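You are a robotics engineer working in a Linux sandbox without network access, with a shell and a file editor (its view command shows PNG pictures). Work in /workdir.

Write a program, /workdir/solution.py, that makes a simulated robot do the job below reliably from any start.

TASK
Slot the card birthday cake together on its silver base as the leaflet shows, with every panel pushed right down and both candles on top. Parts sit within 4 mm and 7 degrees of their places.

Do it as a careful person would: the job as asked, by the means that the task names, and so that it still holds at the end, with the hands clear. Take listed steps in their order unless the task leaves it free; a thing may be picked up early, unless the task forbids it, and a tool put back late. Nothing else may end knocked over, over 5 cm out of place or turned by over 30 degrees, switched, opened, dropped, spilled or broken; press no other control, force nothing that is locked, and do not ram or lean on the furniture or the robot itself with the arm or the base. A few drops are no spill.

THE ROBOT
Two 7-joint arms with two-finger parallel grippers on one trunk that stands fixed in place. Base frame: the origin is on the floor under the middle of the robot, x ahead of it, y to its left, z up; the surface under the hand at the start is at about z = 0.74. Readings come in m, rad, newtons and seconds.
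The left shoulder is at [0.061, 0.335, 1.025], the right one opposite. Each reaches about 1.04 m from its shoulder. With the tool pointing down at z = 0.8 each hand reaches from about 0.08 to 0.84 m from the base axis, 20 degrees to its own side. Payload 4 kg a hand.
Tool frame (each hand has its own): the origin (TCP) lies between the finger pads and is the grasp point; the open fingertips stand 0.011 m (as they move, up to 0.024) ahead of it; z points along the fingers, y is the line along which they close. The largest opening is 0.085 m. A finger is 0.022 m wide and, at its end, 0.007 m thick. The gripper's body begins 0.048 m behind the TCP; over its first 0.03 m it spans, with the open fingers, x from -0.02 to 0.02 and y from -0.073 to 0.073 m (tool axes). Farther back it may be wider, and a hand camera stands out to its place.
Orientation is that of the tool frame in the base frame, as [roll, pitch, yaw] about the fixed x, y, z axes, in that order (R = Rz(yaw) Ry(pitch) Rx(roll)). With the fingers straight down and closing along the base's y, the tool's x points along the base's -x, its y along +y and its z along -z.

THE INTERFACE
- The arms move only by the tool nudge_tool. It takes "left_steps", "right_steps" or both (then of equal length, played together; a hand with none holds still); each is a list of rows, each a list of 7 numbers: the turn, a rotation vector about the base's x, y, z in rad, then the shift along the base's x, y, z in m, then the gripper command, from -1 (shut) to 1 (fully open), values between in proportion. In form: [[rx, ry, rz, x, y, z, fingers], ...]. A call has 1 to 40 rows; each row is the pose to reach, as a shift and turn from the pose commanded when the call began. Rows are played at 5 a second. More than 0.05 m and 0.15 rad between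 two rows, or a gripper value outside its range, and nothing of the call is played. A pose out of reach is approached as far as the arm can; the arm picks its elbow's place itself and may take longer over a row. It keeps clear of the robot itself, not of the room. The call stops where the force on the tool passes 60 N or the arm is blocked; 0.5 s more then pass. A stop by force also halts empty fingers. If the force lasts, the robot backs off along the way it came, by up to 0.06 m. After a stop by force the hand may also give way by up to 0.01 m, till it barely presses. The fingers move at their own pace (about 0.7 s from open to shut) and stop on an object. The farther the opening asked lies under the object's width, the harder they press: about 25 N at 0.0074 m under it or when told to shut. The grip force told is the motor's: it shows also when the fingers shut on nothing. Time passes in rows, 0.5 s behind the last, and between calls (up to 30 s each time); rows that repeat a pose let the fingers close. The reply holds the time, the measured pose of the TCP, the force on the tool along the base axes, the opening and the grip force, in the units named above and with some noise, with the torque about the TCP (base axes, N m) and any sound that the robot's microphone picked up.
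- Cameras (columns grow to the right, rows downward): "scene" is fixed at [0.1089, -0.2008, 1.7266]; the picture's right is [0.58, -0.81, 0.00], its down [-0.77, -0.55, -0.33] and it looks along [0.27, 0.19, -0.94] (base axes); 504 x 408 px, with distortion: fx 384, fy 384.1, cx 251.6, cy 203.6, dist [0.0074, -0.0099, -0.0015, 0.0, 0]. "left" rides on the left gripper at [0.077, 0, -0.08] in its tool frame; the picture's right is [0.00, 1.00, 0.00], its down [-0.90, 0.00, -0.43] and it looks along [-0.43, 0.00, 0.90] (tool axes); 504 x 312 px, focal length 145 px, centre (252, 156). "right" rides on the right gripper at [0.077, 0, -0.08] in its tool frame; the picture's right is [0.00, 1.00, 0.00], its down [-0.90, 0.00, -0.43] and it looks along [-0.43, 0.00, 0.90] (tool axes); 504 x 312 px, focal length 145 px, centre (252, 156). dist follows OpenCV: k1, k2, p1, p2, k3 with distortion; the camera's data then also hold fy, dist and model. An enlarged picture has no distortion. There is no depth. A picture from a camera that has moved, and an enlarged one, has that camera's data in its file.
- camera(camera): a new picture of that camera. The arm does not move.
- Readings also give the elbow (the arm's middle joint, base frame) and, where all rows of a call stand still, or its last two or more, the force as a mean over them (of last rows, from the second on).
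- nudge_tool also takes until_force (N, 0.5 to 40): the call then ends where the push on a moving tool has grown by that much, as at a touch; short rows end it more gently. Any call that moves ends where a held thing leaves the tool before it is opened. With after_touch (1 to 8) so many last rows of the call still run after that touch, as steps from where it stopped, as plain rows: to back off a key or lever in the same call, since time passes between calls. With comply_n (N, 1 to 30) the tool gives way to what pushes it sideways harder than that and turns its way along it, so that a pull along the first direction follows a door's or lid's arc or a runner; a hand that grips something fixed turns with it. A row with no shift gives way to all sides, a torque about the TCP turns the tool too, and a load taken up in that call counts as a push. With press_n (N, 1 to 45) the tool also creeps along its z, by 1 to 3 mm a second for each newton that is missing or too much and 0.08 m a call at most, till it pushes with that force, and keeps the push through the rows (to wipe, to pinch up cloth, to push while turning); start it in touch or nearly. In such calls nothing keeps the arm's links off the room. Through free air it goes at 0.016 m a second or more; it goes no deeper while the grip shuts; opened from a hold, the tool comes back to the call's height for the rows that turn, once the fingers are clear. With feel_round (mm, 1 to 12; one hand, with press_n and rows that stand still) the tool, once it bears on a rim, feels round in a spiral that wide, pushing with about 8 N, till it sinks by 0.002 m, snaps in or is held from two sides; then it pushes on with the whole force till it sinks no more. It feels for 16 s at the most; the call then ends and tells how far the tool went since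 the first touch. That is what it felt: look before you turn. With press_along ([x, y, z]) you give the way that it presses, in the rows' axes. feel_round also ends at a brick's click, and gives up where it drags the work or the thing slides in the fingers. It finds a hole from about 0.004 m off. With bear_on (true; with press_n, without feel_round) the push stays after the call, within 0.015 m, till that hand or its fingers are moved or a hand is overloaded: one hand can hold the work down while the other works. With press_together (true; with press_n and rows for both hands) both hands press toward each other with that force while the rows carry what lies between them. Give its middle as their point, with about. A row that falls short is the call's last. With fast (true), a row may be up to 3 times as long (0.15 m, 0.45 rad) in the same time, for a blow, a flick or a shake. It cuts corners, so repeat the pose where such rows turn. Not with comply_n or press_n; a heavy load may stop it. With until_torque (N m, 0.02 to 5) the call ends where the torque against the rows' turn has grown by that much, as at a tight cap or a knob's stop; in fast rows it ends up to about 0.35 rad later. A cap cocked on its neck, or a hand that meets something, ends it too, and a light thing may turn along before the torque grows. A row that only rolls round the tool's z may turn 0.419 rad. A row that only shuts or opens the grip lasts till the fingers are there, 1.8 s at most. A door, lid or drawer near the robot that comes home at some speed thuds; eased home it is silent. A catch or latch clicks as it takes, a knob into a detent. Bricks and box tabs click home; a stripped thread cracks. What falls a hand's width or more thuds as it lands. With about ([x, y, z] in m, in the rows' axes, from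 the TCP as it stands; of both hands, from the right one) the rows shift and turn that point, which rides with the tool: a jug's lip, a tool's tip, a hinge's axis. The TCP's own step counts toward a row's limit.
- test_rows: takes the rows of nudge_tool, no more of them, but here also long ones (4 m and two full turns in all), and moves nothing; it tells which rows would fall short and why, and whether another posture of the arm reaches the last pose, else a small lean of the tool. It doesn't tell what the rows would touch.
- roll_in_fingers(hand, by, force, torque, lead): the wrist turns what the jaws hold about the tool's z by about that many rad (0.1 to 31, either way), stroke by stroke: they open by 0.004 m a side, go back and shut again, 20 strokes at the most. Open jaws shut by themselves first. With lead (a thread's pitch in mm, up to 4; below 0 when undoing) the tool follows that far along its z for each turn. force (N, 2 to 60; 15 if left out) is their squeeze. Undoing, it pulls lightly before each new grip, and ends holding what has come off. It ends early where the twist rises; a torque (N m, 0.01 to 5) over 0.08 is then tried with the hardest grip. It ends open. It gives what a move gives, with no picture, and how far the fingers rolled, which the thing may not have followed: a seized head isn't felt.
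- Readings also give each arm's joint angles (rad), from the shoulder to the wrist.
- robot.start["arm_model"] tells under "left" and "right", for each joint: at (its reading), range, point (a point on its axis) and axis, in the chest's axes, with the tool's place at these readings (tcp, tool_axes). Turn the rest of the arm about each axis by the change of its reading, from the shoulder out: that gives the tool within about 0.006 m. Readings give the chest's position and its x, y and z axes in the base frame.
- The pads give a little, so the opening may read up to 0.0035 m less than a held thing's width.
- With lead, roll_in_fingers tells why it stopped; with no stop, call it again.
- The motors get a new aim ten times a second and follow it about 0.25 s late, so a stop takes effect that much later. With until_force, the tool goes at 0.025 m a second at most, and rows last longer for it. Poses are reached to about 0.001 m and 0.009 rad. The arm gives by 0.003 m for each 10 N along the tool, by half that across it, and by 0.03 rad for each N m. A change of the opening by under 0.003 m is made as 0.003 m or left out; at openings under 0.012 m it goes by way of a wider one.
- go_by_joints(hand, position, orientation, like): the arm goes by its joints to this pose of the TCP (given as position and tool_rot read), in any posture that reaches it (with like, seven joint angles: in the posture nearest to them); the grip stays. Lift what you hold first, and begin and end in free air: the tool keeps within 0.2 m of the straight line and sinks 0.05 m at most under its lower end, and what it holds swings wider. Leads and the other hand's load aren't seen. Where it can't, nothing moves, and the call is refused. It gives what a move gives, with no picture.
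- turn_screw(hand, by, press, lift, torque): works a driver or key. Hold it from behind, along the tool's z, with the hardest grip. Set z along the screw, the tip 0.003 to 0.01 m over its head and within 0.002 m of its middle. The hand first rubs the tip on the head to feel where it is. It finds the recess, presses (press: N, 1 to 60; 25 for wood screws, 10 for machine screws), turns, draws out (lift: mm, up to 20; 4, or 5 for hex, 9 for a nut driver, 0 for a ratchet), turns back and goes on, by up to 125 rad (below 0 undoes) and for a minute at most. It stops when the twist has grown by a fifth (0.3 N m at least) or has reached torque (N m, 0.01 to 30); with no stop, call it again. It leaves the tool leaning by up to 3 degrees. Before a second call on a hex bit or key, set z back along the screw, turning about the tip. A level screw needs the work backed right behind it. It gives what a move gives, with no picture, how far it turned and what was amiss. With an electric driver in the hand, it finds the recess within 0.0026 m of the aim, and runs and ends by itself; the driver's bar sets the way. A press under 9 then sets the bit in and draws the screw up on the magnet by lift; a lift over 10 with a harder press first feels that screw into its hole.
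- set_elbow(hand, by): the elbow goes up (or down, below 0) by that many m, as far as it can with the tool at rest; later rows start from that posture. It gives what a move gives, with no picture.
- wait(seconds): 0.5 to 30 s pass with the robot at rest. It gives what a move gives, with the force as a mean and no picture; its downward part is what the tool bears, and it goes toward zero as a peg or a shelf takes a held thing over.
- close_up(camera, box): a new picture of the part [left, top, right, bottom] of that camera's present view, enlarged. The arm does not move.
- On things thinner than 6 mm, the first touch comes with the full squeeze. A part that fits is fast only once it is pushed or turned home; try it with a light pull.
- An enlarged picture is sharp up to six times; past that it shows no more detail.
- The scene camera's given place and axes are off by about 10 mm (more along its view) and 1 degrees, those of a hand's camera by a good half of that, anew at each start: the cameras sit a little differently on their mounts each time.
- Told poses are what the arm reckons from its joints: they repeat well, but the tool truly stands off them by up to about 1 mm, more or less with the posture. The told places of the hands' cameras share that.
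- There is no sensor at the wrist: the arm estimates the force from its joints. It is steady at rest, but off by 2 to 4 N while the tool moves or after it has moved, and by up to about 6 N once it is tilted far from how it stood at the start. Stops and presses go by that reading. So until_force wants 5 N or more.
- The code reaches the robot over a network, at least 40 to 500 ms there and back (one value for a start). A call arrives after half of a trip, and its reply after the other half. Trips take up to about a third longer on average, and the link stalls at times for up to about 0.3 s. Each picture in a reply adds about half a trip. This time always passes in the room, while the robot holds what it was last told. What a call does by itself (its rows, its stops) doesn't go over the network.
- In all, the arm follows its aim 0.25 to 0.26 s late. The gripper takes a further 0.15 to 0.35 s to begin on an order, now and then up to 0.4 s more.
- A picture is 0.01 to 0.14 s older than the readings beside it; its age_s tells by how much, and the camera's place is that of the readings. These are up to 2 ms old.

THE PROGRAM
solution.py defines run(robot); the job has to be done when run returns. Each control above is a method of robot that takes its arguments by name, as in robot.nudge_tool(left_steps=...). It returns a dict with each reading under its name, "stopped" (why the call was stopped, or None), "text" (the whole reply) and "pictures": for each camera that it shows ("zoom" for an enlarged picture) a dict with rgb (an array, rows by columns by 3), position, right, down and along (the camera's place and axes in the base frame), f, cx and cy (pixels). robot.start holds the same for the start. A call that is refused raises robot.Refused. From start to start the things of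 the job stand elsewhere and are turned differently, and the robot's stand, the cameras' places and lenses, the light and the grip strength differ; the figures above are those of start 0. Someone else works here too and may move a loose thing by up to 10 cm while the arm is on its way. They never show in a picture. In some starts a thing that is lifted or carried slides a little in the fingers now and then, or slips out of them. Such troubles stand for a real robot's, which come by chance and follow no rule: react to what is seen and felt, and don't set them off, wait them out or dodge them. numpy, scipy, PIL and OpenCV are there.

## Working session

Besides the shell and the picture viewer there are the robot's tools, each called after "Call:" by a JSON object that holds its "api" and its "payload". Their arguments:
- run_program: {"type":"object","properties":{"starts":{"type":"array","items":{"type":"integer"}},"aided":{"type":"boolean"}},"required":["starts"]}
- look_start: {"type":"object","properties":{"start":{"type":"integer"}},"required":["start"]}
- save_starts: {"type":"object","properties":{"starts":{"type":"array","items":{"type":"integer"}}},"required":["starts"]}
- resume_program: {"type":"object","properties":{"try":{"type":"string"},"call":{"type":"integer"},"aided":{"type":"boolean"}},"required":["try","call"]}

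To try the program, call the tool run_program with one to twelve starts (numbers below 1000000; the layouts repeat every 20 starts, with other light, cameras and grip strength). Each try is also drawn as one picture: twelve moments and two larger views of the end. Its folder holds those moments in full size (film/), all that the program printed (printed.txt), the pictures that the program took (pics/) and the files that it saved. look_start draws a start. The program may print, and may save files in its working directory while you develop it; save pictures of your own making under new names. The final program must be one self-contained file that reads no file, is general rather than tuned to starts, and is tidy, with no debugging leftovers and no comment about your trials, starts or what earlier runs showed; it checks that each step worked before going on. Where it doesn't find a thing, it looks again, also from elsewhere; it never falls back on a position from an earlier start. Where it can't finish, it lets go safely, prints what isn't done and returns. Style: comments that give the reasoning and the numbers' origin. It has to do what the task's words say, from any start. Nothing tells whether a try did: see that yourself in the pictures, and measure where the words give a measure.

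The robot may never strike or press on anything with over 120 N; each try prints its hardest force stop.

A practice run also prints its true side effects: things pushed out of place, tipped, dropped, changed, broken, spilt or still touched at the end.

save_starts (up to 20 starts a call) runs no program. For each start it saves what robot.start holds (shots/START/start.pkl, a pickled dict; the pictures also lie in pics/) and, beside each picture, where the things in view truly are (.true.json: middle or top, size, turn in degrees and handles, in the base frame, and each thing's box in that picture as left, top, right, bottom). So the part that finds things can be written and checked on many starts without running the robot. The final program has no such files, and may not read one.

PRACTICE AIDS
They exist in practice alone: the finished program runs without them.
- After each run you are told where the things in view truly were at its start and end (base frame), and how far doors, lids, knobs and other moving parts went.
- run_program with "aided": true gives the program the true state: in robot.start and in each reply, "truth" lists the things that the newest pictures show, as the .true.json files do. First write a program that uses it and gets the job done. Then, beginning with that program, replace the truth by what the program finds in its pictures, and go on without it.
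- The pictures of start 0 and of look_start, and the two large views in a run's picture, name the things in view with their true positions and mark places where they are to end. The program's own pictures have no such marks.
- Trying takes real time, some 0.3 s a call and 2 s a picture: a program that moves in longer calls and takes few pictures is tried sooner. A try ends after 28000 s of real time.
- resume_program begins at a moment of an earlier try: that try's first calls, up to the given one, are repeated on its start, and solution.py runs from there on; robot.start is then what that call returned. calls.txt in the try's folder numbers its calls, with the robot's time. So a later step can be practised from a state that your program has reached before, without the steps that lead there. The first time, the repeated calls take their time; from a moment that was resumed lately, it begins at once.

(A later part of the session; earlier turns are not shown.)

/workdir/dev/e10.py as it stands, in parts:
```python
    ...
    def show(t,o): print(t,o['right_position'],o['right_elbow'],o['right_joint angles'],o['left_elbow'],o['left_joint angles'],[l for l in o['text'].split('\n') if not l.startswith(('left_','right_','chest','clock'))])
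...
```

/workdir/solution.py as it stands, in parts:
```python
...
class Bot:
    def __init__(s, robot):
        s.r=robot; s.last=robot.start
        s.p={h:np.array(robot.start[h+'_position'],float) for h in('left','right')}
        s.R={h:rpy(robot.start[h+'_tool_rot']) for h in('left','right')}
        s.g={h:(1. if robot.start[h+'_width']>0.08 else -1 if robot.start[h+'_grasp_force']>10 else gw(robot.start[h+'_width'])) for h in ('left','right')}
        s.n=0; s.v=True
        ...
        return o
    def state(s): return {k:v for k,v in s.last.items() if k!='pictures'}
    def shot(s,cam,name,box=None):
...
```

View /workdir/view/a.png

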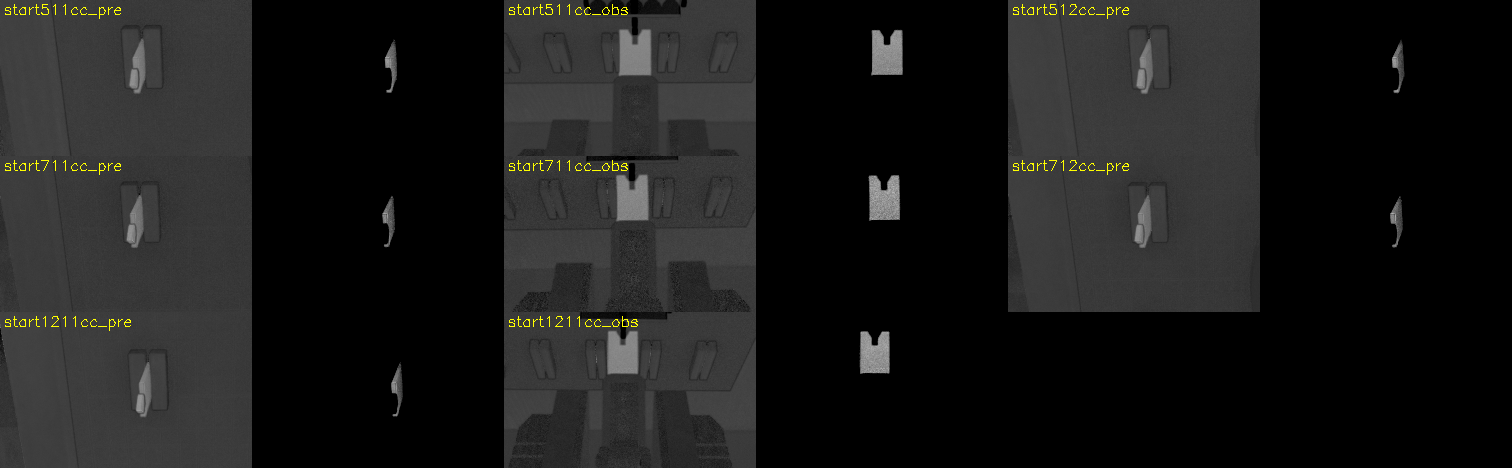

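```bash
cd /workdir && mkdir -p old && cp src/*.py old/ && rm src/*.py && cat > src/a_head.py <<'E'
"""Slot the card birthday cake together on its silver base.

The leaflet's order: the five pink panels go into the base's slots, tallest first; the five
cream panels go crosswise into the pink ones; the two candles go on the tall pink panel.

The slots leave 0.3 mm a side, far less than the cameras are mounted to, so each hand's camera
is first calibrated on the base. Then, part by part, one hand finds and takes the part, the
other hand's camera measures how it lies in the fingers, and the first hand feels it into its
place and pushes it down till the height shows that it is home.

Lengths are in m and angles in rad. Sizes of the kit were measured in close-up pictures.
"""
import itertools
from dataclasses import dataclass

import cv2
import numpy as np
from scipy import ndimage
from scipy.optimize import least_squares
from scipy.spatial import cKDTree
from scipy.spatial.transform import Rotation

MM = 0.001
QUARTER = np.pi / 2
X, Y, Z = np.eye(3)


class Trouble(Exception):
    """A step did not work."""


class Slipped(Trouble):
    """The part is no longer in the fingers."""


# ---------------------------------------------------------------------------------- geometry

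def length(vector):
    return np.linalg.norm(vector, axis=-1)


def turn(vector):
    return Rotation.from_rotvec(vector).as_matrix()


def turn_between(R_from, R_to):
    return Rotation.from_matrix(R_to @ R_from.T).as_rotvec()


class Pose:
    """A rigid frame: its origin p and its axes, the columns of R. Calling it maps points."""

    def __init__(self, p=(0, 0, 0), R=np.eye(3)):
        self.p, self.R = np.array(p, float), np.array(R, float)

    def __mul__(self, other):
        return Pose(self(other.p), self.R @ other.R)

    def __call__(self, points):
        return np.asarray(points) @ self.R.T + self.p

    def inverse(self):
        return Pose(-self.p @ self.R, self.R.T)

    def shifted(self, by):
        return Pose(self.p + by, self.R)

    def at_height(self, z):
        return self.shifted(Z * (z - self.p[2]))

    def varied(self, change):
        """This frame shifted by change[:3] and turned by change[3:], both in its own axes."""
        return self * Pose(change[:3], turn(change[3:]))

    @property
    def yaw(self):
        return np.arctan2(self.R[1, 0], self.R[0, 0])


def upright(p, yaw=0.0):
    return Pose(p, turn(Z * yaw))


def nearest_yaw(yaw, wanted):
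    """The parts look the same after half a turn: the equal yaw that is nearest to the wanted."""
    return yaw + np.pi * round((wanted - yaw) / np.pi)


def grid(centre, half, step):
    """A level square of points round the centre; its rows go along x, its columns along y."""
    count = round(half / step)
    ticks = np.arange(-count, count + 1) * step
    return np.asarray(centre) + ticks[:, None, None] * X + ticks[None, :, None] * Y


def corners(low, high):
    return np.array(list(itertools.product(*zip(low, high))))


# ----------------------------------------------------------------------------------- the kit
# The base's frame lies in the middle of its top, with the slots along its y. A part's frame
# has x along the card and z up; it lies in the middle of the edge that the part stands on
# (a pink panel's tab reaches below it).

TABLE = 0.74
BOARD_THICKNESS = 10 * MM
BASE_RADIUS, BASE_THICKNESS = 85 * MM, 12 * MM
SLOTS = np.array([0, 30, -30, 58, -58]) * MM      # in the leaflet's order; slits lie alike
SLOT_LENGTH, SLOT_WIDTH = 50.8 * MM, 2.6 * MM
CARD = 2 * MM
TAB = 9 * MM
HOLDER = 12 * MM                                  # height of the blocks that the parts wait in

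TIER_TOPS = np.array([34, 62, 88]) * MM
DOT_HEIGHTS = np.array([15.5, 43.5, 69.5]) * MM
DOT_RADIUS = 1.35 * MM
# Width and number of printed dots of each tier, from the bottom up.
TALL = ((148 * MM, 14), (102 * MM, 10), (50 * MM, 5))
MEDIUM = ((135.3 * MM, 13), (82.5 * MM, 8))
LOW = ((91.9 * MM, 9),)

CANDLE_WIDTH, CANDLE_HEIGHT = 16 * MM, 54 * MM
CANDLE_BODY = 38 * MM                             # the teal part, under the flame
NOTCH_OFFSET, NOTCH_SEAT = 15 * MM, 73 * MM       # where a candle's foot ends on the tall pink
NOTCH_CATCH = 7 * MM


@dataclass
class Part:
    name: str
    colour: str
    tiers: tuple
    width: float
    height: float
    tab: float
    place: Pose          # where it belongs, in the base's frame
    catch: float         # how far over that place it first meets its slot
    grip_along: float    # the fingers' place along the card
    grip_depth: float    # how far the fingertips reach down from its top

    def box(self, margin):
        """Corners of a box round the part, in its own frame."""
        half = self.width / 2 + margin
        return corners([-half, -margin, -self.tab - margin], [half, margin, self.height + margin])


def leaflet():
    """The twelve parts in the order of the leaflet's steps.

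    Panels are held 11 or 12 mm deep, which keeps the fingers' wide knuckles over a taller
    neighbour. A cream panel is held 15 mm off its middle, where the 22 mm wide fingers pass
    between two pink ones. A candle is held by its body, with its lower half in view.
    """
    sizes = [("tall", TALL)] + 2 * [("medium", MEDIUM)] + 2 * [("low", LOW)]
    pinks, creams = [], []
    for (size, tiers), offset in zip(sizes, SLOTS):
        width, height = tiers[0][0], TIER_TOPS[len(tiers) - 1]
        pinks.append(Part(f"{size} pink panel", "pink", tiers, width, height, TAB,
                          upright(X * offset, QUARTER), TAB, 0, 12 * MM))
        creams.append(Part(f"{size} cream panel", "cream", tiers, width, height, 0,
                           upright(Y * offset), height, 15 * MM, 11 * MM))
    candles = [Part("candle", "teal", (), CANDLE_WIDTH, CANDLE_HEIGHT, 0,
                    upright([0, side * NOTCH_OFFSET, NOTCH_SEAT]), NOTCH_CATCH, 0, 26 * MM)
               for side in (-1, 1)]
    return pinks + creams + candles


E
cat > src/b_see.py <<'E'
# ---------------------------------------------------------------------------------- pictures

class View:
    """A picture and the camera that took it; mount is the camera's error on its hand."""

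    def __init__(self, picture, mount=Pose()):
        axes = np.array([picture[k] for k in ("right", "down", "along")], float).T
        self.told = Pose(picture["position"], Rotation.from_matrix(axes).as_matrix())
        self.camera = self.told * mount
        self.f = picture["f"]
        self.centre = np.array([picture["cx"], picture["cy"]]) - 0.5    # in pixel indices
        self.rgb = np.asarray(picture["rgb"], np.float32)

    def project(self, points, camera=None):
        local = (camera or self.camera).inverse()(points)
        return self.centre + self.f * local[..., :2] / np.maximum(local[..., 2:], 1e-6)

    def rays(self, pixels):
        return np.insert((pixels - self.centre) / self.f, 2, 1, axis=-1)

    def onto_plane(self, pixels, point, normal):
        rays = self.rays(pixels) @ self.camera.R.T
        reach = ((point - self.camera.p) @ normal) / (rays @ normal)
        return self.camera.p + rays * reach[..., None]

    def sample(self, channel, points, outside=np.nan):
        """The channel's values where these points show."""
        u, v = np.moveaxis(self.project(points), -1, 0)
        return ndimage.map_coordinates(channel, [v, u], order=1, cval=outside)

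    def ratio(self, a, b):
        """Log ratio of two colours, the same in light and shade; the 8 calms dark pixels."""
        a, b = (self.rgb[..., "rgb".index(name)] + 8 for name in (a, b))
        return np.log(a / b)

    def brightness(self):
        """Red light without the gamma, so that a blurred edge lies at half height."""
        return (self.rgb[..., 0] / 255) ** 2.2

    def board(self):
        """1 on the blue board (blue over red: 0.7 and more), 0 on the rest (0.3 and less)."""
        return ramp(self.ratio("b", "r"), 0.4, 0.65)

    def pink(self):
        """Only the pink card has less green than both red and blue."""
        return ramp(np.minimum(self.ratio("r", "g"), self.ratio("b", "g")), 0.03, 0.13)

    def teal(self):
        """Green over the other two is 0.32 on a candle and 0.03 on the board; flames are red."""
        green = (self.ratio("g", "r") + self.ratio("g", "b")) / 2
        return ramp(green, 0.08, 0.28) * ramp(self.ratio("g", "r"), 0, 0.3)


def ramp(value, low, high):
    return np.clip((value - low) / (high - low), 0, 1)


def fit_pose(pose, misfit, freedom, noise=0.2):
    """Robust fit of misfits in mm; freedom is how far each of the six changes may go (0: not)."""
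    free = np.flatnonzero(freedom)
    scale = np.asarray(freedom, float)[free]

    def varied(x):
        change = np.zeros(6)
        change[free] = x * scale
        return pose.varied(change)

    fit = least_squares(lambda x: np.r_[misfit(varied(x)), noise * x], np.zeros(len(free)),
                        loss="soft_l1", f_scale=noise)
    return varied(fit.x)


@dataclass
class Edges:
    """Edge points of a flat thing (in its own frame) and the pixels where they were seen."""
    view: View
    points: np.ndarray
    normals: np.ndarray
    face: np.ndarray
    pixels: np.ndarray

    def misfit(self, pose, camera=None):
        """How far each edge lies from where the pose puts it, in mm."""
        camera = pose.inverse() * (camera or self.view.camera)
        rays = self.view.rays(self.pixels) @ camera.R.T
        reach = ((self.points - camera.p) @ self.face) / (rays @ self.face)
        seen = camera.p + rays * reach[:, None]
        return ((seen - self.points) * self.normals).sum(axis=1) / MM

    def agreeing(self, pose, within=0.5):
        return (abs(self.misfit(pose)) < within).sum()


def find_edges(view, channel, least, pose, outline, reach):
    """Look along each normal of the outline for the steepest fall, of at least that height."""
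    points, normals, face = outline
    steps, step = np.linspace(-reach, reach, 41, retstep=True)
    profiles = view.sample(channel, pose(points[:, None] + normals[:, None] * steps[:, None]))
    blur = max(1.5, 0.4 * MM / step)              # about a pixel
    fall = ndimage.gaussian_filter1d(profiles, blur, axis=1, order=1, mode="nearest")
    fall *= -blur * np.sqrt(2 * np.pi)            # a sharp step now reads as its height
    seen = np.isfinite(fall).all(axis=1)
    fall = np.nan_to_num(fall)
    best = fall.argmax(axis=1)
    seen &= (best > 0) & (best < len(steps) - 1) & (fall.max(axis=1) > least)
    before, peak, after = (fall[seen, best[seen] + k] for k in (-1, 0, 1))
    offset = steps[best[seen]] + step / 2 * (before - after) / (before - 2 * peak + after - 1e-9)
    pixels = view.project(pose(points[seen] + normals[seen] * offset[:, None]))
    return Edges(view, points[seen], normals[seen], face, pixels)


def fit_outline(view, channel, least, pose, outline, freedom, reaches):
    """Draw the pose onto the outline's edges, searching less widely each time."""
    for reach in reaches:
        edges = find_edges(view, channel, least, pose, outline, reach)
        if len(edges.points) >= 8:
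            pose = fit_pose(pose, edges.misfit, freedom)
    return pose, edges


# -------------------------------------------------------------------------- seeing the base

BASE_BOX = corners([-0.1, -0.1, 0], [0.1, 0.1, 0])
BASE_CONTRAST = 0.04      # the shaded silver is still this much brighter than board and slots
DISC_SCORE = 0.35         # an empty base scores about 0.9, one with panels on it 0.5


def base_outline(slots=()):
    """The rim (120 points) and these slots; normals point from the bright top into the dark."""
    angles = np.linspace(0, 2 * np.pi, 120, endpoint=False)
    normals = list(np.c_[np.cos(angles), np.sin(angles), 0 * angles])
    points = [normal * BASE_RADIUS for normal in normals]
    for x, side in itertools.product(slots, (-1, 1)):
        for y in np.linspace(-0.42, 0.42, 8) * SLOT_LENGTH:
            points.append([x + side * SLOT_WIDTH / 2, y, 0])
            normals.append(-side * X)
        points.append([x, side * SLOT_LENGTH / 2, 0])
        normals.append(-side * Y)
    return np.array(points), np.array(normals), Z


def spot_base(view, near, radius):
    """Middle of the best disc of the base's size with blue board all round it, and its score."""
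    step, ring = 2 * MM, 16 * MM
    places = grid(near, radius + BASE_RADIUS + ring, step)
    board = view.sample(view.board(), places, outside=0.5)
    beyond = length(grid([0, 0, 0], BASE_RADIUS + ring, step)) - BASE_RADIUS
    outer, inner = (beyond > step) & (beyond < ring), (beyond < -step) & (beyond > -ring)
    score = cv2.filter2D(board, -1, (outer / outer.sum() - inner / inner.sum()).astype(np.float32))
    best = np.unravel_index(score.argmax(), score.shape)
    return places[best], score[best]


def slot_yaw(view, base, slots):
    """The turn of the base, from where it is thought to be, at which its slots look darkest."""
    along = np.linspace(-0.4, 0.4, 9) * SLOT_LENGTH
    lines = (slots[:, None, None] * X + along[:, None] * Y).reshape(-1, 3)
    widened = ndimage.minimum_filter(view.brightness(), 5)
    yaws = np.radians(np.arange(-90, 90))
    light = [view.sample(widened, base(lines @ turn(Z * yaw).T), outside=1).mean() for yaw in yaws]
    return yaws[np.argmin(ndimage.gaussian_filter1d(light, 1.5, mode="wrap"))]


def empty_base_edges(view, near):
    """Rim and slots of the empty base in a picture from a camera that is not yet calibrated.

    Such a camera may be 0.02 m and 0.03 rad off, so all six changes are left free.
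    """
    light = view.brightness()
    base = upright(spot_base(view, near.p, 0.03)[0], near.yaw)
    base, _ = fit_outline(view, light, BASE_CONTRAST, base, base_outline(),
                          [0.02, 0.02, 0.02, 0.01, 0.01, 0], [20 * MM, 8 * MM, 4 * MM, 2 * MM])
    base = base.varied([0, 0, 0, 0, 0, slot_yaw(view, base, SLOTS)])
    base, edges = fit_outline(view, light, BASE_CONTRAST, base, base_outline(SLOTS),
                              [0.02, 0.02, 0.02, 0.03, 0.03, 0.03], [2.8 * MM, 1.4 * MM, 1.4 * MM])
    return upright(base.p, base.yaw), edges


def fit_mount(sightings, base):
    """The camera's mount and the level base that explain all the sightings, and the misfits."""
    def poses(x):
        return Pose().varied(x[:6]), base.varied([*x[6:9], 0, 0, x[9]])

    def misfit(x):
        mount, place = poses(x)
        return np.concatenate([edges.misfit(place, edges.view.told * mount) for edges in sightings])

    spread = np.repeat([0.01, 0.02], 3)           # how far mounts are said to be off
    fit = least_squares(lambda x: np.r_[misfit(x), 0.2 * x[:6] / spread], np.zeros(10),
                        loss="soft_l1", f_scale=0.2, x_scale=MM)
    return *poses(fit.x), misfit(fit.x)


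def track_base(view, base, slots):
    """The base near its last place, by its rim and its empty slots; None if it isn't there.

    With all panels in, half of the rim's 120 points still show.
    """
    light = view.brightness()
    base, rim = fit_outline(view, light, BASE_CONTRAST, base, base_outline(),
                            [5 * MM, 5 * MM, 0, 0, 0, 0], [5 * MM, 2 * MM])
    if rim.agreeing(base) < 35:
        return None
    if len(slots):
        base, _ = fit_outline(view, light, BASE_CONTRAST, base, base_outline(slots),
                              [2 * MM, 2 * MM, 0, 0, 0, 0.02], [2 * MM, 1.4 * MM])
    return base


E
cat > src/c_parts.py <<'E'
# -------------------------------------------------------------------------- seeing the parts

def survey(view, base, part):
    """Rough poses of what may be this part on the board, the likeliest first.

    A candle is a teal patch. A panel is a long patch that is not blue, within the board's
    outline, and pink or not; its length tells its size well enough to sort by.
    """
    step = 1.5 * MM
    level = base.p + Z * (part.height / 2 - BASE_THICKNESS)
    places = grid(level, 0.48, step)
    labels, count = ndimage.label(view.sample(view.board(), places, outside=0) > 0.5)
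    if not count:
        return []
    largest = labels == 1 + np.bincount(labels.ravel())[1:].argmax()
    hull = cv2.convexHull(np.argwhere(largest.T))
    on_board = cv2.fillConvexPoly(np.zeros(labels.shape, np.uint8), hull, 1)
    on_board = ndimage.binary_erosion(on_board, iterations=4)
    # Whatever is seen through the space over the base belongs to the cake.
    sight = (view.camera.p - places) / (view.camera.p[2] - level[2])
    for height in np.linspace(0, NOTCH_SEAT + CANDLE_HEIGHT, 5):
        passes = places + sight * (base.p[2] + height - level[2])
        on_board &= length(passes[..., :2] - base.p[:2]) > BASE_RADIUS * (1 - 5 * height) + 5 * MM

    thing = view.teal() if part.colour == "teal" else 1 - view.board()
    labels, count = ndimage.label(on_board & (view.sample(thing, places, outside=0) > 0.5),
                                  np.ones((3, 3)))
    pink = view.sample(view.pink(), places, outside=0)
    found = []
    for label in 1 + np.flatnonzero(np.bincount(labels.ravel())[1:] * step ** 2 > 30 * MM ** 2):
        patch = labels == label
        points = places[patch]
        way = np.linalg.eigh(np.cov(points.T))[1][:, -1]
        along = (points - points.mean(axis=0)) @ way
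        middle = points.mean(axis=0) + way * (along.max() + along.min()) / 2
        foot = middle + Z * (part.tab - part.height / 2)
        if part.colour == "teal":
            found.append((-len(points), upright(foot, QUARTER)))
        elif np.ptp(along) > 0.6 * part.width and (pink[patch].mean() > 0.15) == (part.colour == "pink"):
            # Of two alike the farther goes first: that frees the nearer one's face to be seen.
            doubt = abs(np.ptp(along) - part.width) - 0.1 * middle[0]
            found.append((doubt, upright(foot, np.arctan2(way[1], way[0]))))
    return [pose for _, pose in sorted(found, key=lambda entry: entry[0])]


def dot_rows(part):
    """The panel's printed dots, tier by tier, less those that a slit cuts.

    Slits go half way through the height at their place: from above on pink panels, from below
    on cream ones.
    """
    widths = np.array([width for width, _ in part.tiers])
    slits = SLOTS[abs(SLOTS) < part.width / 2]
    slit_ends = np.array([TIER_TOPS[(widths > 2 * abs(x)).sum() - 1] / 2 for x in slits])
    rows = []
    for (width, count), z in zip(part.tiers, DOT_HEIGHTS):
        cuts = z + DOT_RADIUS > slit_ends if part.colour == "pink" else z - DOT_RADIUS < slit_ends
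        xs = (np.arange(count) - (count - 1) / 2) * width / count
        whole = (abs(xs[:, None] - slits[cuts]) > DOT_RADIUS + SLOT_WIDTH / 2).all(axis=1)
        rows.append(xs[whole, None] * X + z * Z)
    return rows


def find_dots(view, distance):
    """Pixels of small red blobs (by the Hessian's determinant), for dots at this distance."""
    sigma = max(1.0, 0.55 * DOT_RADIUS * view.f / distance)
    red, uu, vv, uv, du, dv = (ndimage.gaussian_filter(view.ratio("r", "g"), sigma, order=order)
                               for order in ((0, 0), (0, 2), (2, 0), (1, 1), (0, 1), (1, 0)))
    det = uu * vv - uv ** 2
    blob = np.sqrt(np.maximum(det, 0)) * sigma ** 2 * (uu < 0)
    peak = (red == ndimage.maximum_filter(red, 2 * int(sigma) + 3)) & (blob > 0.025) & (red > 0.2)
    v, u = np.nonzero(peak)
    step = np.c_[(uv * dv - vv * du)[peak], (uv * du - uu * dv)[peak]] / det[peak][:, None]
    return (np.c_[u, v] + step.clip(-1, 1))[np.argsort(-blob[peak])[:250]]


def match_panel(view, part, guess, normal, freedom, plausible):
    """The panel's pose from its dots, or None. It may have moved square to the normal.

    Any two blobs that lie one pitch apart may be two neighbours in a row. The best few of the
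    poses that follow are fitted. Both end dots must show, as a shift by a pitch fits the rest.
    """
    rows = dot_rows(part)
    model = np.vstack(rows)
    distance = length(guess(model.mean(axis=0)) - view.camera.p)
    pixels = find_dots(view, distance)
    trials = []
    for row in map(guess, rows):
        along, gaps = row[-1] - row[0], length(np.diff(row, axis=0))
        pitch = gaps.min()
        middles = ((row[1:] + row[:-1]) / 2)[gaps < 1.5 * pitch]
        seen = view.onto_plane(pixels, row[0], normal)
        for i, j in np.argwhere(abs(length(seen[:, None] - seen) - pitch) < 0.07 * pitch):
            way = seen[j] - seen[i]
            R = turn(normal * np.arctan2(np.cross(along, way) @ normal, along @ way))
            trials += [Pose((seen[i] + seen[j]) / 2 - R @ middle, R) * guess for middle in middles]
    trials = list(filter(plausible, trials))
    if not trials:
        return None
    tree, pixel_mm = cKDTree(pixels), distance / view.f / MM

    def nearest(points):
        """The distance in mm from each point to the nearest blob, and that blob."""
        apart, index = tree.query(view.project(points))
        return apart * pixel_mm, pixels[index]

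    doubts = nearest(np.array([pose(model) for pose in trials]))[0].clip(max=2.5).sum(axis=1)
    best, best_share = None, 0.7
    for pose in (trials[k] for k in np.argsort(doubts)[:6]):
        face = model + Y * CARD / 2 * np.sign(pose.inverse()(view.camera.p)[1])
        for limit in (2.5, 1.5, 0.8):
            apart, blobs = nearest(pose(face))
            hit = apart < limit
            pose = fit_pose(pose, lambda p: (view.project(p(face)) - blobs)[hit].ravel() * pixel_mm,
                            freedom, noise=0.1)
        hit = nearest(pose(face))[0] < 0.5
        if hit[0] and hit[len(rows[0]) - 1] and hit.mean() > best_share:
            best, best_share = pose, hit.mean()
    return best


def candle_outline(camera, low, high):
    """The silhouette of the teal body between two heights, for a camera in the candle's frame."""
    points, normals = [], []
    for side in (-1, 1):
        for z in np.linspace(low + 2 * MM, high - 2 * MM, 14):
            points.append([side * CANDLE_WIDTH / 2, 0, z])
            normals.append(side * X)
        for x in np.linspace(5, 7, 5) * MM:       # beside the slit below and the flame above
            points.append([side * x, 0, low if low == 0 else high])
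            normals.append(-Z if low == 0 else Z)
    points, normals = np.array(points), np.array(normals)
    # Where the camera sees the card's cut edge, the silhouette is that of the far face.
    edge_shows = ((camera - points) * normals).sum(axis=1) > 0
    points[:, 1] = np.where(edge_shows, -1, 1) * np.sign(camera[1]) * CARD / 2
    return points, normals, Y


def match_candle(view, guess, low, high, freedom):
    """The candle's pose from its teal body between two heights, or None.

    A coarse search over the free changes for teal inside the outline and none outside it
    starts the edge fit.
    """
    teal = view.teal()
    outline = points, normals, _ = candle_outline(guess.inverse()(view.camera.p), low, high)
    ticks = [np.linspace(-reach, reach, 15) if reach else [0] for reach in freedom]
    trials = [guess.varied(change) for change in itertools.product(*ticks)]
    inside, outside = (view.sample(teal, np.array([pose(points + normals * by) for pose in trials]), 0)
                       for by in (-2 * MM, 2 * MM))
    pose = trials[(inside - outside).sum(axis=1).argmax()]
    pose, edges = fit_outline(view, teal, 0.3, pose, outline, freedom, [3 * MM, 2 * MM])
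    return pose if edges.agreeing(pose, within=0.8) > 0.7 * len(points) else None


def match_standing(view, part, guess):
    """The pose of the part that stands upright within 0.04 m of the guess, or None."""
    if part.tiers:
        pose = match_panel(view, part, guess, Z, [3 * MM, 3 * MM, MM, 0.02, 0.01, 0.05],
                           lambda trial: length(trial.p - guess.p) < 0.04)
    else:
        places = grid(guess(Z * (HOLDER + CANDLE_BODY) / 2), 0.04, MM)
        teal = ndimage.gaussian_filter(view.sample(view.teal(), places, outside=0), 5)
        middle = Pose(places[np.unravel_index(teal.argmax(), teal.shape)], guess.R)
        pose = match_candle(view, middle.at_height(guess.p[2]), HOLDER + 4 * MM, CANDLE_BODY,
                            [6 * MM, 6 * MM, 0, 0, 0, 1.0])
    # The board's height is known better than the dots tell it.
    return pose and upright(pose(Z * part.height / 2), pose.yaw).at_height(guess.p[2])


def match_held(view, part, guess):
    """The pose of the held part, or None. It can only have slid between the pads' faces."""
    if part.tiers:
        return match_panel(view, part, guess, guess.R[:, 1], [0.01, MM, 0.01, 0.005, 0.1, 0.005],
                           lambda trial: length(trial.p - guess.p) < 0.04
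                           and length(turn_between(guess.R, trial.R)) < 0.4)
    return match_candle(view, guess, 0, CANDLE_HEIGHT - part.grip_depth - 2 * MM,
                        [12 * MM, 0, 12 * MM, 0, 0.3, 0])


E
cat > src/d_hand.py <<'E'
# --------------------------------------------------------------------------------- the hands

SHOULDER = np.array([0.061, 0.335, 1.025])        # the left one
FINGERTIP = 24 * MM                               # shut fingertips ahead of the tool's origin
WRIST = 0.31                                      # the wrist behind it, from the arm's model
WRIST_NEAR, WRIST_FAR = 0.275, 0.69               # from the shoulder, short of the elbow's stops
WIDE, APPROACH, RELEASE, SHUT = 85 * MM, 22 * MM, 14 * MM, 0.0      # openings
ROW_SHIFT, ROW_TURN, ROWS = 0.048, 0.145, 40      # just within what nudge_tool takes


def pointing_down(p, yaw=0.0, lean=0.0):
    """A tool pose; the lean tips the fingers the way that the camera looks."""
    return Pose(p, turn(Z * yaw) @ turn(-Y * lean) @ np.diag([-1, 1, -1]))


class Hand:
    """One arm with its gripper and camera.

    The last joint is in the middle of its range at a yaw of half a turn, so the hands work
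    within about a quarter turn of that. Turning further (towards inward) swings the elbow in,
    away from the room's walls.
    """

    def __init__(self, robot, name):
        self.robot, self.name = robot, name
        self.side = 1 if name == "left" else -1
        self.neutral, self.inward = self.side * 2 * QUARTER, self.side * 3 * QUARTER
        self.shoulder = SHOULDER * [1, self.side, 1]
        self.read(robot.start)
        self.aim = self.pose                      # the pose that rows count from
        self.opening = WIDE
        self.held = None                          # the held part's frame in the tool's
        self.lens = View(robot.start["pictures"][name])
        self.camera = self.pose.inverse() * self.lens.told
        self.mount = Pose()

    def read(self, reply):
        R = Rotation.from_euler("xyz", reply[self.name + "_tool_rot"]).as_matrix()
        self.pose = Pose(reply[self.name + "_position"], R)
        self.width = reply[self.name + "_width"]

    def reach(self, tool):
        """Distance from the shoulder to the wrist."""
        return length(tool(-Z * WRIST) - self.shoulder)

    def look(self, points=None):
        """A picture, enlarged round the points if there are any."""
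        if points is None:
            picture = self.robot.camera(camera=self.name)["pictures"][self.name]
        else:
            size = np.array(self.lens.rgb.shape[1::-1])
            pixels = self.lens.project(points, self.pose * self.camera * self.mount)
            low = np.clip(pixels.min(axis=0), 0, size - 20)
            high = np.clip(pixels.max(axis=0), low + 20, size)
            box = np.r_[low, high].tolist()
            picture = self.robot.close_up(camera=self.name, box=box)["pictures"]["zoom"]
        return View(picture, self.mount)

    def play(self, poses, **options):
        """Play these poses as rows; returns why the arm stopped, if it did."""
        for first in range(0, len(poses), ROWS):
            chunk = poses[first:first + ROWS]
            rows = np.array([[*turn_between(self.aim.R, pose.R), *(pose.p - self.aim.p),
                              2 * self.opening / WIDE - 1] for pose in chunk])
            reply = self.robot.nudge_tool(**{self.name + "_steps": rows.tolist()}, **options)
            self.read(reply)
            self.aim = self.pose if reply["stopped"] else chunk[-1]
            if self.held and self.width < CARD / 2:
                self.held = None
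                raise Slipped("it slipped out of the fingers")
            if reply["stopped"]:
                return reply["stopped"]
        return None

    def way(self, targets, step):
        """Rows along straight legs through the targets, and one more to come to rest."""
        poses = [self.aim]
        for target in targets:
            start = poses[-1]
            shift, rotation = target.p - start.p, turn_between(start.R, target.R)
            count = int(max(length(shift) / step, length(rotation) / ROW_TURN)) + 1
            poses += [Pose(start.p + shift * share, turn(rotation * share) @ start.R)
                      for share in np.arange(1, count + 1) / count]
        return poses[1:] + poses[-1:]

    def move(self, *targets, step=ROW_SHIFT, opening=None):
        """Go through free air, and check that the hand got there."""
        if opening is not None:
            self.opening = opening
        stopped = self.play(self.way(targets, step))
        off, self.aim = length(self.pose.p - targets[-1].p), self.pose
        if stopped or off > 6 * MM:
            raise Trouble(f"the {self.name} hand did not get there: {stopped or 'out of reach'}")

    def push(self, target, step):
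        """Go down till the target or a push of 10 N; returns how far over the target it ended."""
        self.play(self.way([target], step), until_force=10)
        return self.pose.p[2] - target.p[2]

    def set_fingers(self, opening):
        self.opening = opening
        self.play([self.aim])

    def rise_to(self, z):
        """The pose straight above, as the first leg of a move; no lower than the hand is."""
        return self.aim.at_height(max(z, self.aim.p[2]))

    def unwind(self, p):
        """Go by the joints to a plain elbow-up posture, whatever the arm started in."""
        tool = pointing_down(p, self.neutral)
        bearing = np.arctan2(*(tool.p - self.shoulder)[1::-1])
        self.read(self.robot.go_by_joints(
            hand=self.name, position=tool.p.tolist(),
            orientation=Rotation.from_matrix(tool.R).as_euler("xyz").tolist(),
            like=[-self.side * bearing, 0.3, 0, 1.6, 0, 1.3, 0]))
        self.aim = self.pose


E
cat > src/e_job.py <<'E'
# ----------------------------------------------------------------------------------- the job
# Heights count from the base's top. The tallest things are the panels (0.088) and, at the very
# end, the candles on them (0.127).

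CARRY = 0.11              # a carried panel's lowest point
CARRY_CANDLE = 0.145
LOOK = 0.13               # the tool while it looks at a standing part
TRAVEL = 0.18             # the empty tool
OVERVIEW = 0.30
HOME = 1.5 * MM           # touch tells a height to 0.6 mm, the camera the base's to 0.7 mm


class Job:
    def __init__(self, robot):
        self.robot = robot
        self.hands = [Hand(robot, "left"), Hand(robot, "right")]    # the worker, the watcher
        self.base = None
        self.todo = leaflet()

    @property
    def worker(self):
        return self.hands[0]

    @property
    def watcher(self):
        return self.hands[1]

    def over_base(self, x, y, z):
        return self.base.p + [x, y, z]

    def empty_slots(self):
        return np.array([part.place.p[0] for part in self.todo if part.colour == "pink"])

    def do(self):
        self.find_base()
        for hand in self.hands:
            self.calibrate(hand)
        while self.todo:
            self.add(self.todo[0])
            self.todo.pop(0)

    # ---- the base and the cameras

    def find_base(self):
        """Look for the base from beside the table's middle, then from nearer and farther."""
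        for x in (0.42, 0.32, 0.55):
            for hand in self.hands:
                hand.unwind([x, hand.side * 0.3, TABLE + 0.34])
            middle = [0.5, 0, TABLE + BOARD_THICKNESS + BASE_THICKNESS]
            scene = View(self.robot.camera(camera="scene")["pictures"]["scene"])
            spots = [spot_base(view, middle, 0.35) for view in [scene] + [h.look() for h in self.hands]]
            place, score = max(spots, key=lambda spot: spot[1])
            if score > DISC_SCORE:
                self.base = upright(place)
                return
        raise Trouble("the base is nowhere to be seen")

    def respot_base(self, hand):
        """Find the base anew in a whole picture: it is loose, and may have been moved."""
        place, score = spot_base(hand.look(), self.base.p, 0.15)
        if score > DISC_SCORE:
            self.base = Pose(place, self.base.R)

    def calibrate(self, hand):
        """Find how the hand's camera really sits, and the base with it.

        Three views half a turn apart in all swing the camera round the tool's axis, which
        shows where that axis is. A fourth, slanted one from aside fixes the heights.
        """
        if hand is self.watcher:
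            self.worker.move(self.overview(self.worker))
        for _ in range(3):
            hand.move(pointing_down(self.over_base(0, 0, TRAVEL), hand.neutral))
            self.respot_base(hand)
            sightings = []
            for quarters in (1, 2, 3):
                hand.move(pointing_down(self.over_base(0, 0, 0.11), hand.side * quarters * QUARTER))
                self.base, edges = empty_base_edges(hand.look(self.base(BASE_BOX * 1.1)), self.base)
                self.base = self.base.at_height(TABLE + BOARD_THICKNESS + BASE_THICKNESS)
                sightings.append(edges)
            self.watch(hand)
            sightings.append(empty_base_edges(hand.look(self.base(BASE_BOX * 1.1)), self.base)[1])
            mount, base, misfit = fit_mount(sightings, self.base)
            # A view has 210 edge points; those of a good fit lie within about 0.15 mm.
            if min(len(edges.points) for edges in sightings) > 80 and np.mean(abs(misfit) < 0.5) > 0.85:
                hand.mount, self.base = mount, base
                return
        raise Trouble(f"the {hand.name} camera's views of the base do not agree")

    def overview(self, hand, ahead=-0.1):
        """High over the hand's half of the board, and well clear of the other hand."""
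        return pointing_down(self.over_base(ahead, hand.side * 0.29, OVERVIEW), hand.neutral)

    def watch(self, hand):
        """Stand beside the base, looking across it with the fingers out of the picture."""
        post = pointing_down(self.over_base(0, hand.side * 0.21, 0.23), hand.inward, lean=0.7)
        if length(hand.aim.p - post.p) > 0.01:
            hand.move(hand.rise_to(self.base.p[2] + TRAVEL), post, opening=WIDE)

    def see_base(self):
        """Measure the base with the worker's camera, which shares the errors of its arm."""
        hand, slots = self.worker, self.empty_slots()
        base = track_base(hand.look(self.base(BASE_BOX)), self.base, slots)
        if base is None:
            self.respot_base(hand)
            base = track_base(hand.look(self.base(BASE_BOX)), self.base, slots)
        if base is None:
            raise Trouble("the base is not in view")
        self.base = base

    # ---- finding and taking a part

    def find(self, part):
        """Where the part stands; the hand on whose side that is becomes the worker."""
        for ahead, swing in ((-0.1, 0), (-0.03, 0.35), (-0.14, -0.35)):
            for _ in self.hands:
                hand = self.worker
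                hand.move(hand.rise_to(self.base.p[2] + TRAVEL), self.overview(hand, ahead))
                half = corners([-0.22, -hand.side * 0.1, 0], [0.2, hand.side * 0.45, 0])
                for guess in survey(hand.look(self.base.p + half), self.base, part):
                    if hand.side * (guess.p[1] - self.base.p[1]) > -0.12:
                        pose = self.look_closely(part, guess, swing)
                        if pose:
                            return pose
                self.hands.reverse()
        raise Trouble("it was not found standing on the board")

    def look_closely(self, part, guess, swing):
        """Look at the part's face, about 35 degrees from above, from beyond it."""
        hand = self.worker
        yaw = nearest_yaw(guess.yaw + QUARTER, hand.neutral) + swing
        for lean in np.linspace(0.3, 0, 7):       # upright enough to be within reach
            spot = upright(guess.p, yaw)(-X * lean / 15)
            tool = pointing_down(spot, yaw, lean).at_height(self.base.p[2] + LOOK)
            if hand.reach(tool) < WRIST_FAR:
                break
        travel = self.base.p[2] + TRAVEL
        hand.move(hand.rise_to(travel), tool.at_height(travel), tool, opening=WIDE)
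        return match_standing(hand.look(guess(part.box(15 * MM))), part, guess)

    def grip_pose(self, part, pose):
        """The tool's pose to take the part that stands there."""
        hand = self.worker

        def tool(along, lean):
            tips = [along, 0, part.height - part.grip_depth]
            return pose * pointing_down(tips, lean=lean) * Pose(-Z * FINGERTIP)

        if hand.reach(tool(part.grip_along, 0)) > WRIST_NEAR:
            return tool(part.grip_along, 0)
        # Too near the shoulder: take it towards the end (45 mm out clears the crossing panel
        # at 30 mm) and lean the wrist away along the card.
        away = np.sign((pose.p - hand.shoulder) @ pose.R[:, 0])
        along = away * min(45 * MM, part.width / 2) if part.tiers else 0
        for lean in np.linspace(0, 0.35, 15):
            if hand.reach(tool(along, -away * lean)) > WRIST_NEAR:
                break
        return tool(along, -away * lean)

    def take(self, part, pose):
        """Grip the part by its faces and draw it straight up."""
        hand = self.worker
        tool = self.grip_pose(part, pose)
        over = tool.at_height(self.base.p[2] + LOOK)
        hand.move(hand.rise_to(over.p[2]), over, tool.shifted(Z * 0.035), opening=APPROACH)
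        if hand.push(tool, step=5 * MM) > 3 * MM:
            raise Trouble("the fingers met something on their way round it")
        hand.set_fingers(SHUT)
        if not CARD / 2 < hand.width < 2 * CARD:
            raise Trouble("the fingers did not shut on one card")
        self.note_hold(pose)
        hand.move(hand.aim.shifted(Z * 0.02), step=0.01)

    def note_hold(self, pose):
        """Note where the part lies in the fingers. The pads hold it square and in their middle."""
        held = self.worker.pose.inverse() * pose
        self.worker.held = Pose(held.p * [1, 0, 1], turn(np.cross(held.R[:, 1], Y)) @ held.R)

    # ---- putting it in

    def holding_at(self, pose):
        """The tool's pose that brings the held part to this pose."""
        return pose * self.worker.held.inverse()

    def carry_height(self, part):
        return self.base.p[2] + (CARRY + part.tab if part.tiers else CARRY_CANDLE)

    def inspect(self, part):
        """Show the part's face to the watcher over the base: it may have slid in the fingers."""
        hand = self.worker
        hand.move(self.holding_at((hand.aim * hand.held).at_height(self.carry_height(part))))
        self.watch(self.watcher)
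        for higher in (0, 0.015, 0.03):
            shown = upright(self.base.p, hand.neutral).at_height(self.carry_height(part) + higher)
            hand.move(self.holding_at(shown))
            guess = hand.pose * hand.held
            pose = match_held(self.watcher.look(guess(part.box(15 * MM))), part, guess)
            if pose:
                self.note_hold(pose)
                return

    def seat(self, part):
        """The part's place on the base, turned the way round that suits the wrist."""
        place = self.base * part.place
        return upright(place.p, nearest_yaw(place.yaw, self.worker.side * 2.5 * QUARTER))

    def slot_in(self, part):
        """Bring the part over its place and lower it in; False if it would not go."""
        hand = self.worker
        shown = hand.aim * hand.held
        hand.move(self.holding_at(Pose(shown.p, self.seat(part).R)))
        self.see_base()
        seat = self.seat(part)
        hand.move(self.holding_at(seat.at_height(shown.p[2])),
                  self.holding_at(seat.shifted(Z * (part.catch + 8 * MM))), step=0.03)
        self.see_base()
        return self.lower(self.seat(part), part.catch)

    def lower(self, seat, catch):
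        """Feel the held part into its slot, then lower it till it bears.

        The slot takes it within about 0.4 mm across, and the aim is good to about 1 mm. So it
        taps, each time at the likeliest offset that has not yet been found blocked.
        """
        hand = self.worker
        offsets = np.linspace(-2.5, 2.5, 101) * MM
        chance = np.exp(-(offsets / MM) ** 2 / 2)
        for _ in range(12):
            line = seat.shifted(seat.R[:, 1] * offsets[chance.argmax()])
            hand.push(self.holding_at(line.shifted(Z * (catch + 3 * MM))), step=5 * MM)
            short = hand.push(self.holding_at(line.shifted(Z * (catch - 4 * MM))), step=4 * MM)
            if short < 1.2 * MM:
                break
            tapped = (seat.inverse() * hand.pose * hand.held).p[1]
            chance *= 1 - 0.9 * np.exp(-((offsets - tapped) / (0.35 * MM)) ** 2)
        else:
            return False
        # It must bear at its seat; a slide since the inspection makes that seem up to 7 mm high.
        height = hand.push(self.holding_at(line.shifted(-Z * 5 * MM)), step=5 * MM) - 5 * MM
        return -3 * MM < height < 8 * MM

    def let_go(self):
        hand = self.worker
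        hand.held = None
        hand.aim, rest = hand.aim, hand.pose
        hand.play([rest, rest])
        hand.set_fingers(RELEASE)
        hand.move(hand.aim.shifted(Z * 0.035), step=0.02)

    def press_down(self, part):
        """Push on the panel's top edge with a fingertip; returns how far it stands proud."""
        hand, seat = self.worker, self.seat(part)
        # Half a fingertip aside puts the edge under one tip, not into the seam between the two.
        outward = np.sign(seat.R[:, 1] @ (seat.p - self.base.p) + 1e-6)
        tips = [part.grip_along, outward * 3 * MM, part.height]
        tool = seat * pointing_down(tips) * Pose(-Z * FINGERTIP)
        hand.move(tool.shifted(Z * 0.035), opening=SHUT)
        hand.move(tool.shifted(Z * 0.012))
        proud = hand.push(tool.shifted(-Z * 6 * MM), step=4 * MM) - 6 * MM
        hand.move(tool.shifted(Z * 0.035))
        return proud

    def add(self, part):
        """Put one part on the cake."""
        for _ in range(4):
            pose = self.find(part)
            wanted = self.worker.side * (2.5 if part.tiers else 1.5) * QUARTER
            pose = upright(pose.p, nearest_yaw(pose.yaw, wanted))
            try:
                self.take(part, pose)
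                for _ in range(4):
                    self.inspect(part)
                    if self.slot_in(part):
                        break
                else:
                    raise Trouble("it would not go into its place")
            except Slipped:
                continue
            self.let_go()
            if part.tiers and abs(self.press_down(part)) > 2.5 * MM:
                raise Trouble("it does not sit right down")
            return
        raise Trouble("it kept slipping")

    def finish(self):
        for hand in self.hands:
            hand.move(hand.rise_to(self.base.p[2] + TRAVEL), self.overview(hand), opening=WIDE)


def run(robot):
    job = Job(robot)
    try:
        job.do()
        job.finish()
    except (Trouble, robot.Refused) as trouble:
        print(f"Stopped: {trouble}.")
    print("Not done: " + ", ".join(part.name for part in job.todo) if job.todo else "The cake is built.")
E
cat > dev/wrap.py <<'E'


# ======== dev wrapper ========
import pickle as _pk, traceback as _tb, time as _time, functools as _ft
_LOG=open('log.txt','w'); _REC=[]; _ST={'truth':[], 'clock':0,'last':None}
def _log(*a):
    print('%6.1f'%_ST['clock'],*a,file=_LOG,flush=True)
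def _pack(o):
    o=dict(o)
    if o.get('pictures'):
        o['pictures']={k:{**p,'rgb':cv2.imencode('.png',p['rgb'])[1].tobytes()} for k,p in o['pictures'].items()}
    return o
class _Rec:
    def __init__(s,r):
        s._r=r; s.start=r.start; s.Refused=r.Refused; _REC.append(('start',{},_pack(r.start))); _ST['truth']=r.start.get('truth',[])
    def __getattr__(s,n):
        def f(**kw):
            try: o=getattr(s._r,n)(**kw)
            except s.Refused as e:
                _REC.append((n,kw,str(e))); _log('REFUSED',n,e); raise
            _REC.append((n,kw,_pack(o)))
            if 'truth' in o: _ST['truth']=o['truth']
            if 'clock' in o: _ST['clock']=o['clock']
            if 'left_position' in o: _ST['last']=o
            if o.get('stopped') and 'until_force' not in kw: _log('STOP #%d'%(len(_REC)-1),o['stopped'])
            for l in o['text'].split('\n'):
                if 'out of reach' in l or 'sound' in l.lower() or 'thud' in l: _log('TEXT #%d'%(len(_REC)-1),l[:200])
            return o
        return f
def _r(v,k=1): return np.round(np.array(v)*1e3,k).tolist()
def _terr(name,c):
    T=[t for t in _ST['truth'] if name in t['name']]
    if not T: return ''
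    t=min(T,key=lambda t:length(t['centre']-c)); return 'err %s tyaw %s ttilt %s'%(_r(c-t['centre']),t['yaw'],t['tilt'])
def _after(owner,name,say):
    f=owner[name] if isinstance(owner,dict) else getattr(owner,name)
    @_ft.wraps(f)
    def g(*a,**k):
        t=_time.process_time(); r=f(*a,**k)
        try: _log('#%d'%(len(_REC)-1),name,say(r,*a,**k),'(%.1fs)'%(_time.process_time()-t) if _time.process_time()-t>1 else '')
        except Exception as e: _log(name,'logfail',repr(e))
        return r
    if isinstance(owner,dict): owner[name]=g
    else: setattr(owner,name,g)
def _mid(part,pose): return pose(Z*(part.height-part.tab)/2)
_G=globals()
_after(_G,'fit_mount',lambda r,s,b:'mount %s base %s yaw %.4f good %.2f n %s %s'%(_r(r[0].p),_r(r[1].p),r[1].yaw,np.mean(abs(r[2])<.5),[len(e.points) for e in s],_terr('slotted',r[1].p-Z*.006)))
_after(_G,'track_base',lambda r,v,b,s:r and 'moved %s yaw %.2f %s'%(_r((r.p-b.p)[:2],2),np.degrees(r.yaw),_terr('slotted',r.p-Z*.006)))
_after(_G,'survey',lambda r,v,b,p:'%s %s'%(p.name,[(_r(q.p[:2]-b.p[:2],0),round(np.degrees(q.yaw))) for q in r]))
_after(_G,'match_standing',lambda r,v,p,g:r and 'from guess %s yaw %.1f %s'%(_r(r.p-g.p),np.degrees(r.yaw),_terr(p.name[:9],_mid(p,r))))
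_after(_G,'match_held',lambda r,v,p,g:r and 'from guess %s tilt %.1f %s'%(_r(_mid(p,r)-_mid(p,g)),np.degrees(turn_between(g.R,r.R)@g.R[:,1]),_terr(p.name[:9],_mid(p,r))))
_after(Hand,'push',lambda r,h,t,step=0,**k:'short %.1f lat %s F %s %s'%(r*1e3,_r((t.inverse()*h.pose).p[:2],2),_ST['last'][h.name+'_ft_force'],'stop' if _REC[-1][2]['stopped'] else ''))
for _n in ('lower','press_down','add'):
    if hasattr(Job,_n): _after(Job,_n,lambda r,j,*a,**k:'%s %s'%(getattr(a[0],'name',''),_r(r) if isinstance(r,float) else r))
_init=Trouble.__init__
def _tinit(s,*a): _log('TROUBLE #%d'%(len(_REC)-1),*a); _init(s,*a)
Trouble.__init__=_tinit
_run=run
def run(robot):
    try: _run(_Rec(robot))
    finally:
        _pk.dump(_REC,open('rec.pkl','wb')); _LOG.flush()
E
cat > build.sh <<'E'
#!/bin/bash
# build.sh [dev]
cd /workdir
if [ "$1" = dev ]; then cat src/*.py dev/wrap.py > solution.py; else cat src/*.py > solution.py; fi
python -c "import ast;ast.parse(open('solution.py').read())" && wc -l solution.py
E
chmod +x build.sh; ./build.sh dev
cat > dev/t6.py <<'E'
import glob,pickle,time,json
exec(''.join(open(f).read() for f in sorted(glob.glob('src/*.py'))))
for s in range(20):
    st=pickle.load(open(f'shots/{s}/start.pkl','rb'))
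    T={}
    for f in glob.glob(f'shots/{s}/pics/*.true.json'):
        for t in json.load(open(f))['things']: T[t['name']]=t
    B=np.array(T['slotted silver base']['centre']); t=time.time()
    print(s,[(np.round((p-B)[:2]*1e3).tolist(),round(float(sc),2)) for p,sc in [spot_base(View(st['pictures'][c]),[.5,0,.762],.35) for c in('scene','left','right')]],round(time.time()-t,2))
def load(run,n): return pickle.load(open(f'runs/{run}/{n}.pkl','rb'))
for run in ['012_start5','012_start7','012_start12']:
    M={}
    for h in('left','right'):
        es=[]
        for k in range(4):
            p=load(run,f'cal_{h}{k}'); v=View(p)
            if k==0: B=np.array([t['centre'] for t in p['state']['truth'] if t['name'].startswith('slot')][0]); B[2]=.762
            b,e=empty_base_edges(v,Pose(B)); es.append(e)
        M[h],b,m=fit_mount(es,Pose(B)); print(run,h,(b.p-B).round(4),np.mean(abs(m)<.5),[len(e.points) for e in es])
    part=leaflet()[-1]
    for n in ['11cc','12cc']:
        try: p=load(run,n+'_pre')
        except: continue
        v=View(p,M['right']); c=min([np.array(t['centre']) for t in p['state']['truth'] if 'candle' in t['name']],key=lambda c:length(c-p['state']['right_position']))
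        t=time.time(); r=match_standing(v,part,upright([c[0]+.005,c[1]-.01,.75],QUARTER)); print(n,r and ((r.p-c).round(4),r.yaw),time.time()-t)
        p=load(run,n+'_obs'); v=View(p,M['left']); c=min([np.array(t['centre']) for t in p['state']['truth'] if 'candle' in t['name']],key=lambda c:length(c-p['state']['right_position']))
        t=time.time(); r=match_held(v,part,upright(c+[.003,0,-.027+.004],0)); print(n,r and ((r(Z*.027)-c).round(4),r.R[0,2]),time.time()-t)
E
python dev/t6.py
```

```text
1033 solution.py
0 [([15.0, 25.0], 0.94), ([3.0, -7.0], 0.93), ([-1.0, 5.0], 0.94)] 0.14
1 [([23.0, 7.0], 0.85), ([5.0, 3.0], 0.98), ([5.0, -11.0], 0.99)] 0.12
2 [([-13.0, 7.0], 0.98), ([7.0, 1.0], 1.0), ([1.0, -11.0], 0.99)] 0.12
3 [([13.0, -23.0], 0.95), ([-5.0, -7.0], 0.9), ([1.0, 1.0], 0.98)] 0.12
4 [([-13.0, 3.0], 0.95), ([7.0, -1.0], 1.0), ([3.0, 3.0], 0.87)] 0.13
5 [([9.0, -3.0], 0.95), ([1.0, -1.0], 0.94), ([-5.0, 3.0], 0.9)] 0.12
6 [([23.0, 11.0], 0.89), ([1.0, -3.0], 0.99), ([11.0, -3.0], 0.97)] 0.12
7 [([13.0, 5.0], 0.91), ([-3.0, -1.0], 0.88), ([-3.0, -1.0], 0.99)] 0.12
8 [([9.0, -29.0], 0.93), ([1.0, -3.0], 0.97), ([5.0, -7.0], 0.97)] 0.12
9 [([5.0, 1.0], 0.97), ([-9.0, -7.0], 0.81), ([3.0, 7.0], 0.84)] 0.13
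10 [([19.0, 81.0], 0.43), ([-1.0, -3.0], 0.82), ([3.0, 9.0], 0.92)] 0.13
11 [([1.0, 11.0], 0.97), ([3.0, 3.0], 0.8), ([5.0, 1.0], 0.93)] 0.12
12 [([-1.0, -5.0], 0.96), ([1.0, 11.0], 0.96), ([1.0, 5.0], 0.96)] 0.12
13 [([15.0, 9.0], 0.94), ([1.0, 1.0], 0.98), ([1.0, 5.0], 0.84)] 0.12
14 [([13.0, 11.0], 0.94), ([-1.0, -3.0], 0.93), ([-5.0, 9.0], 0.83)] 0.12
15 [([-1.0, -19.0], 0.89), ([3.0, -1.0], 0.61), ([-9.0, 1.0], 0.98)] 0.11
16 [([-15.0, 5.0], 0.97), ([-7.0, -1.0], 0.97), ([3.0, 7.0], 0.81)] 0.1
17 [([-1.0, 13.0], 0.51), ([1.0, 3.0], 0.95), ([3.0, -7.0], 0.98)] 0.14
18 [([-11.0, 11.0], 0.66), ([1.0, 17.0], 0.88), ([-13.0, 5.0], 0.7)] 0.15
19 [([9.0, -1.0], 0.98), ([3.0, 3.0], 0.92), ([5.0, 5.0], 0.84)] 0.12
012_start5 left [-0.     -0.0004  0.0007] 1.0 [210, 210, 210, 210]
012_start5 right [-0.0006 -0.0006 -0.0001] 1.0 [210, 210, 210, 210]
11cc (array([-0.0011, -0.0022, -0.027 ]), np.float64(1.6009398087011109)) 0.1298513412475586
11cc (array([-0.0001,  0.    ,  0.0012]), np.float64(-0.0018464603497399534)) 0.1315755844116211
12cc None 0.11956787109375
12cc (array([-0.0008,  0.    ,  0.0006]), np.float64(-0.00757930125643605)) 0.16182994842529297
012_start7 left [ 0.0004 -0.0001  0.0002] 1.0 [210, 210, 210, 210]
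012_start7 right [-0.0003 -0.     -0.0001] 1.0 [210, 210, 210, 210]
11cc (array([-0.0008, -0.0015, -0.027 ]), np.float64(1.5979007933336253)) 0.12582159042358398
11cc (array([0.0011, 0.    , 0.0005]), np.float64(0.002066111107682321)) 0.13724565505981445
12cc None 0.12221145629882812
12cc None 0.12337327003479004
012_start12 left [-0.0002 -0.0002 -0.    ] 0.9952380952380953 [210, 210, 210, 210]
012_start12 right [-0.001   0.0006  0.0004] 1.0 [210, 210, 210, 210]
11cc (array([-0.0013, -0.0012, -0.027 ]), np.float64(1.5941989939311423)) 0.11937928199768066
11cc (array([-0.0001,  0.    , -0.0003]), np.float64(0.0016871227005108146)) 0.10690498352050781
```

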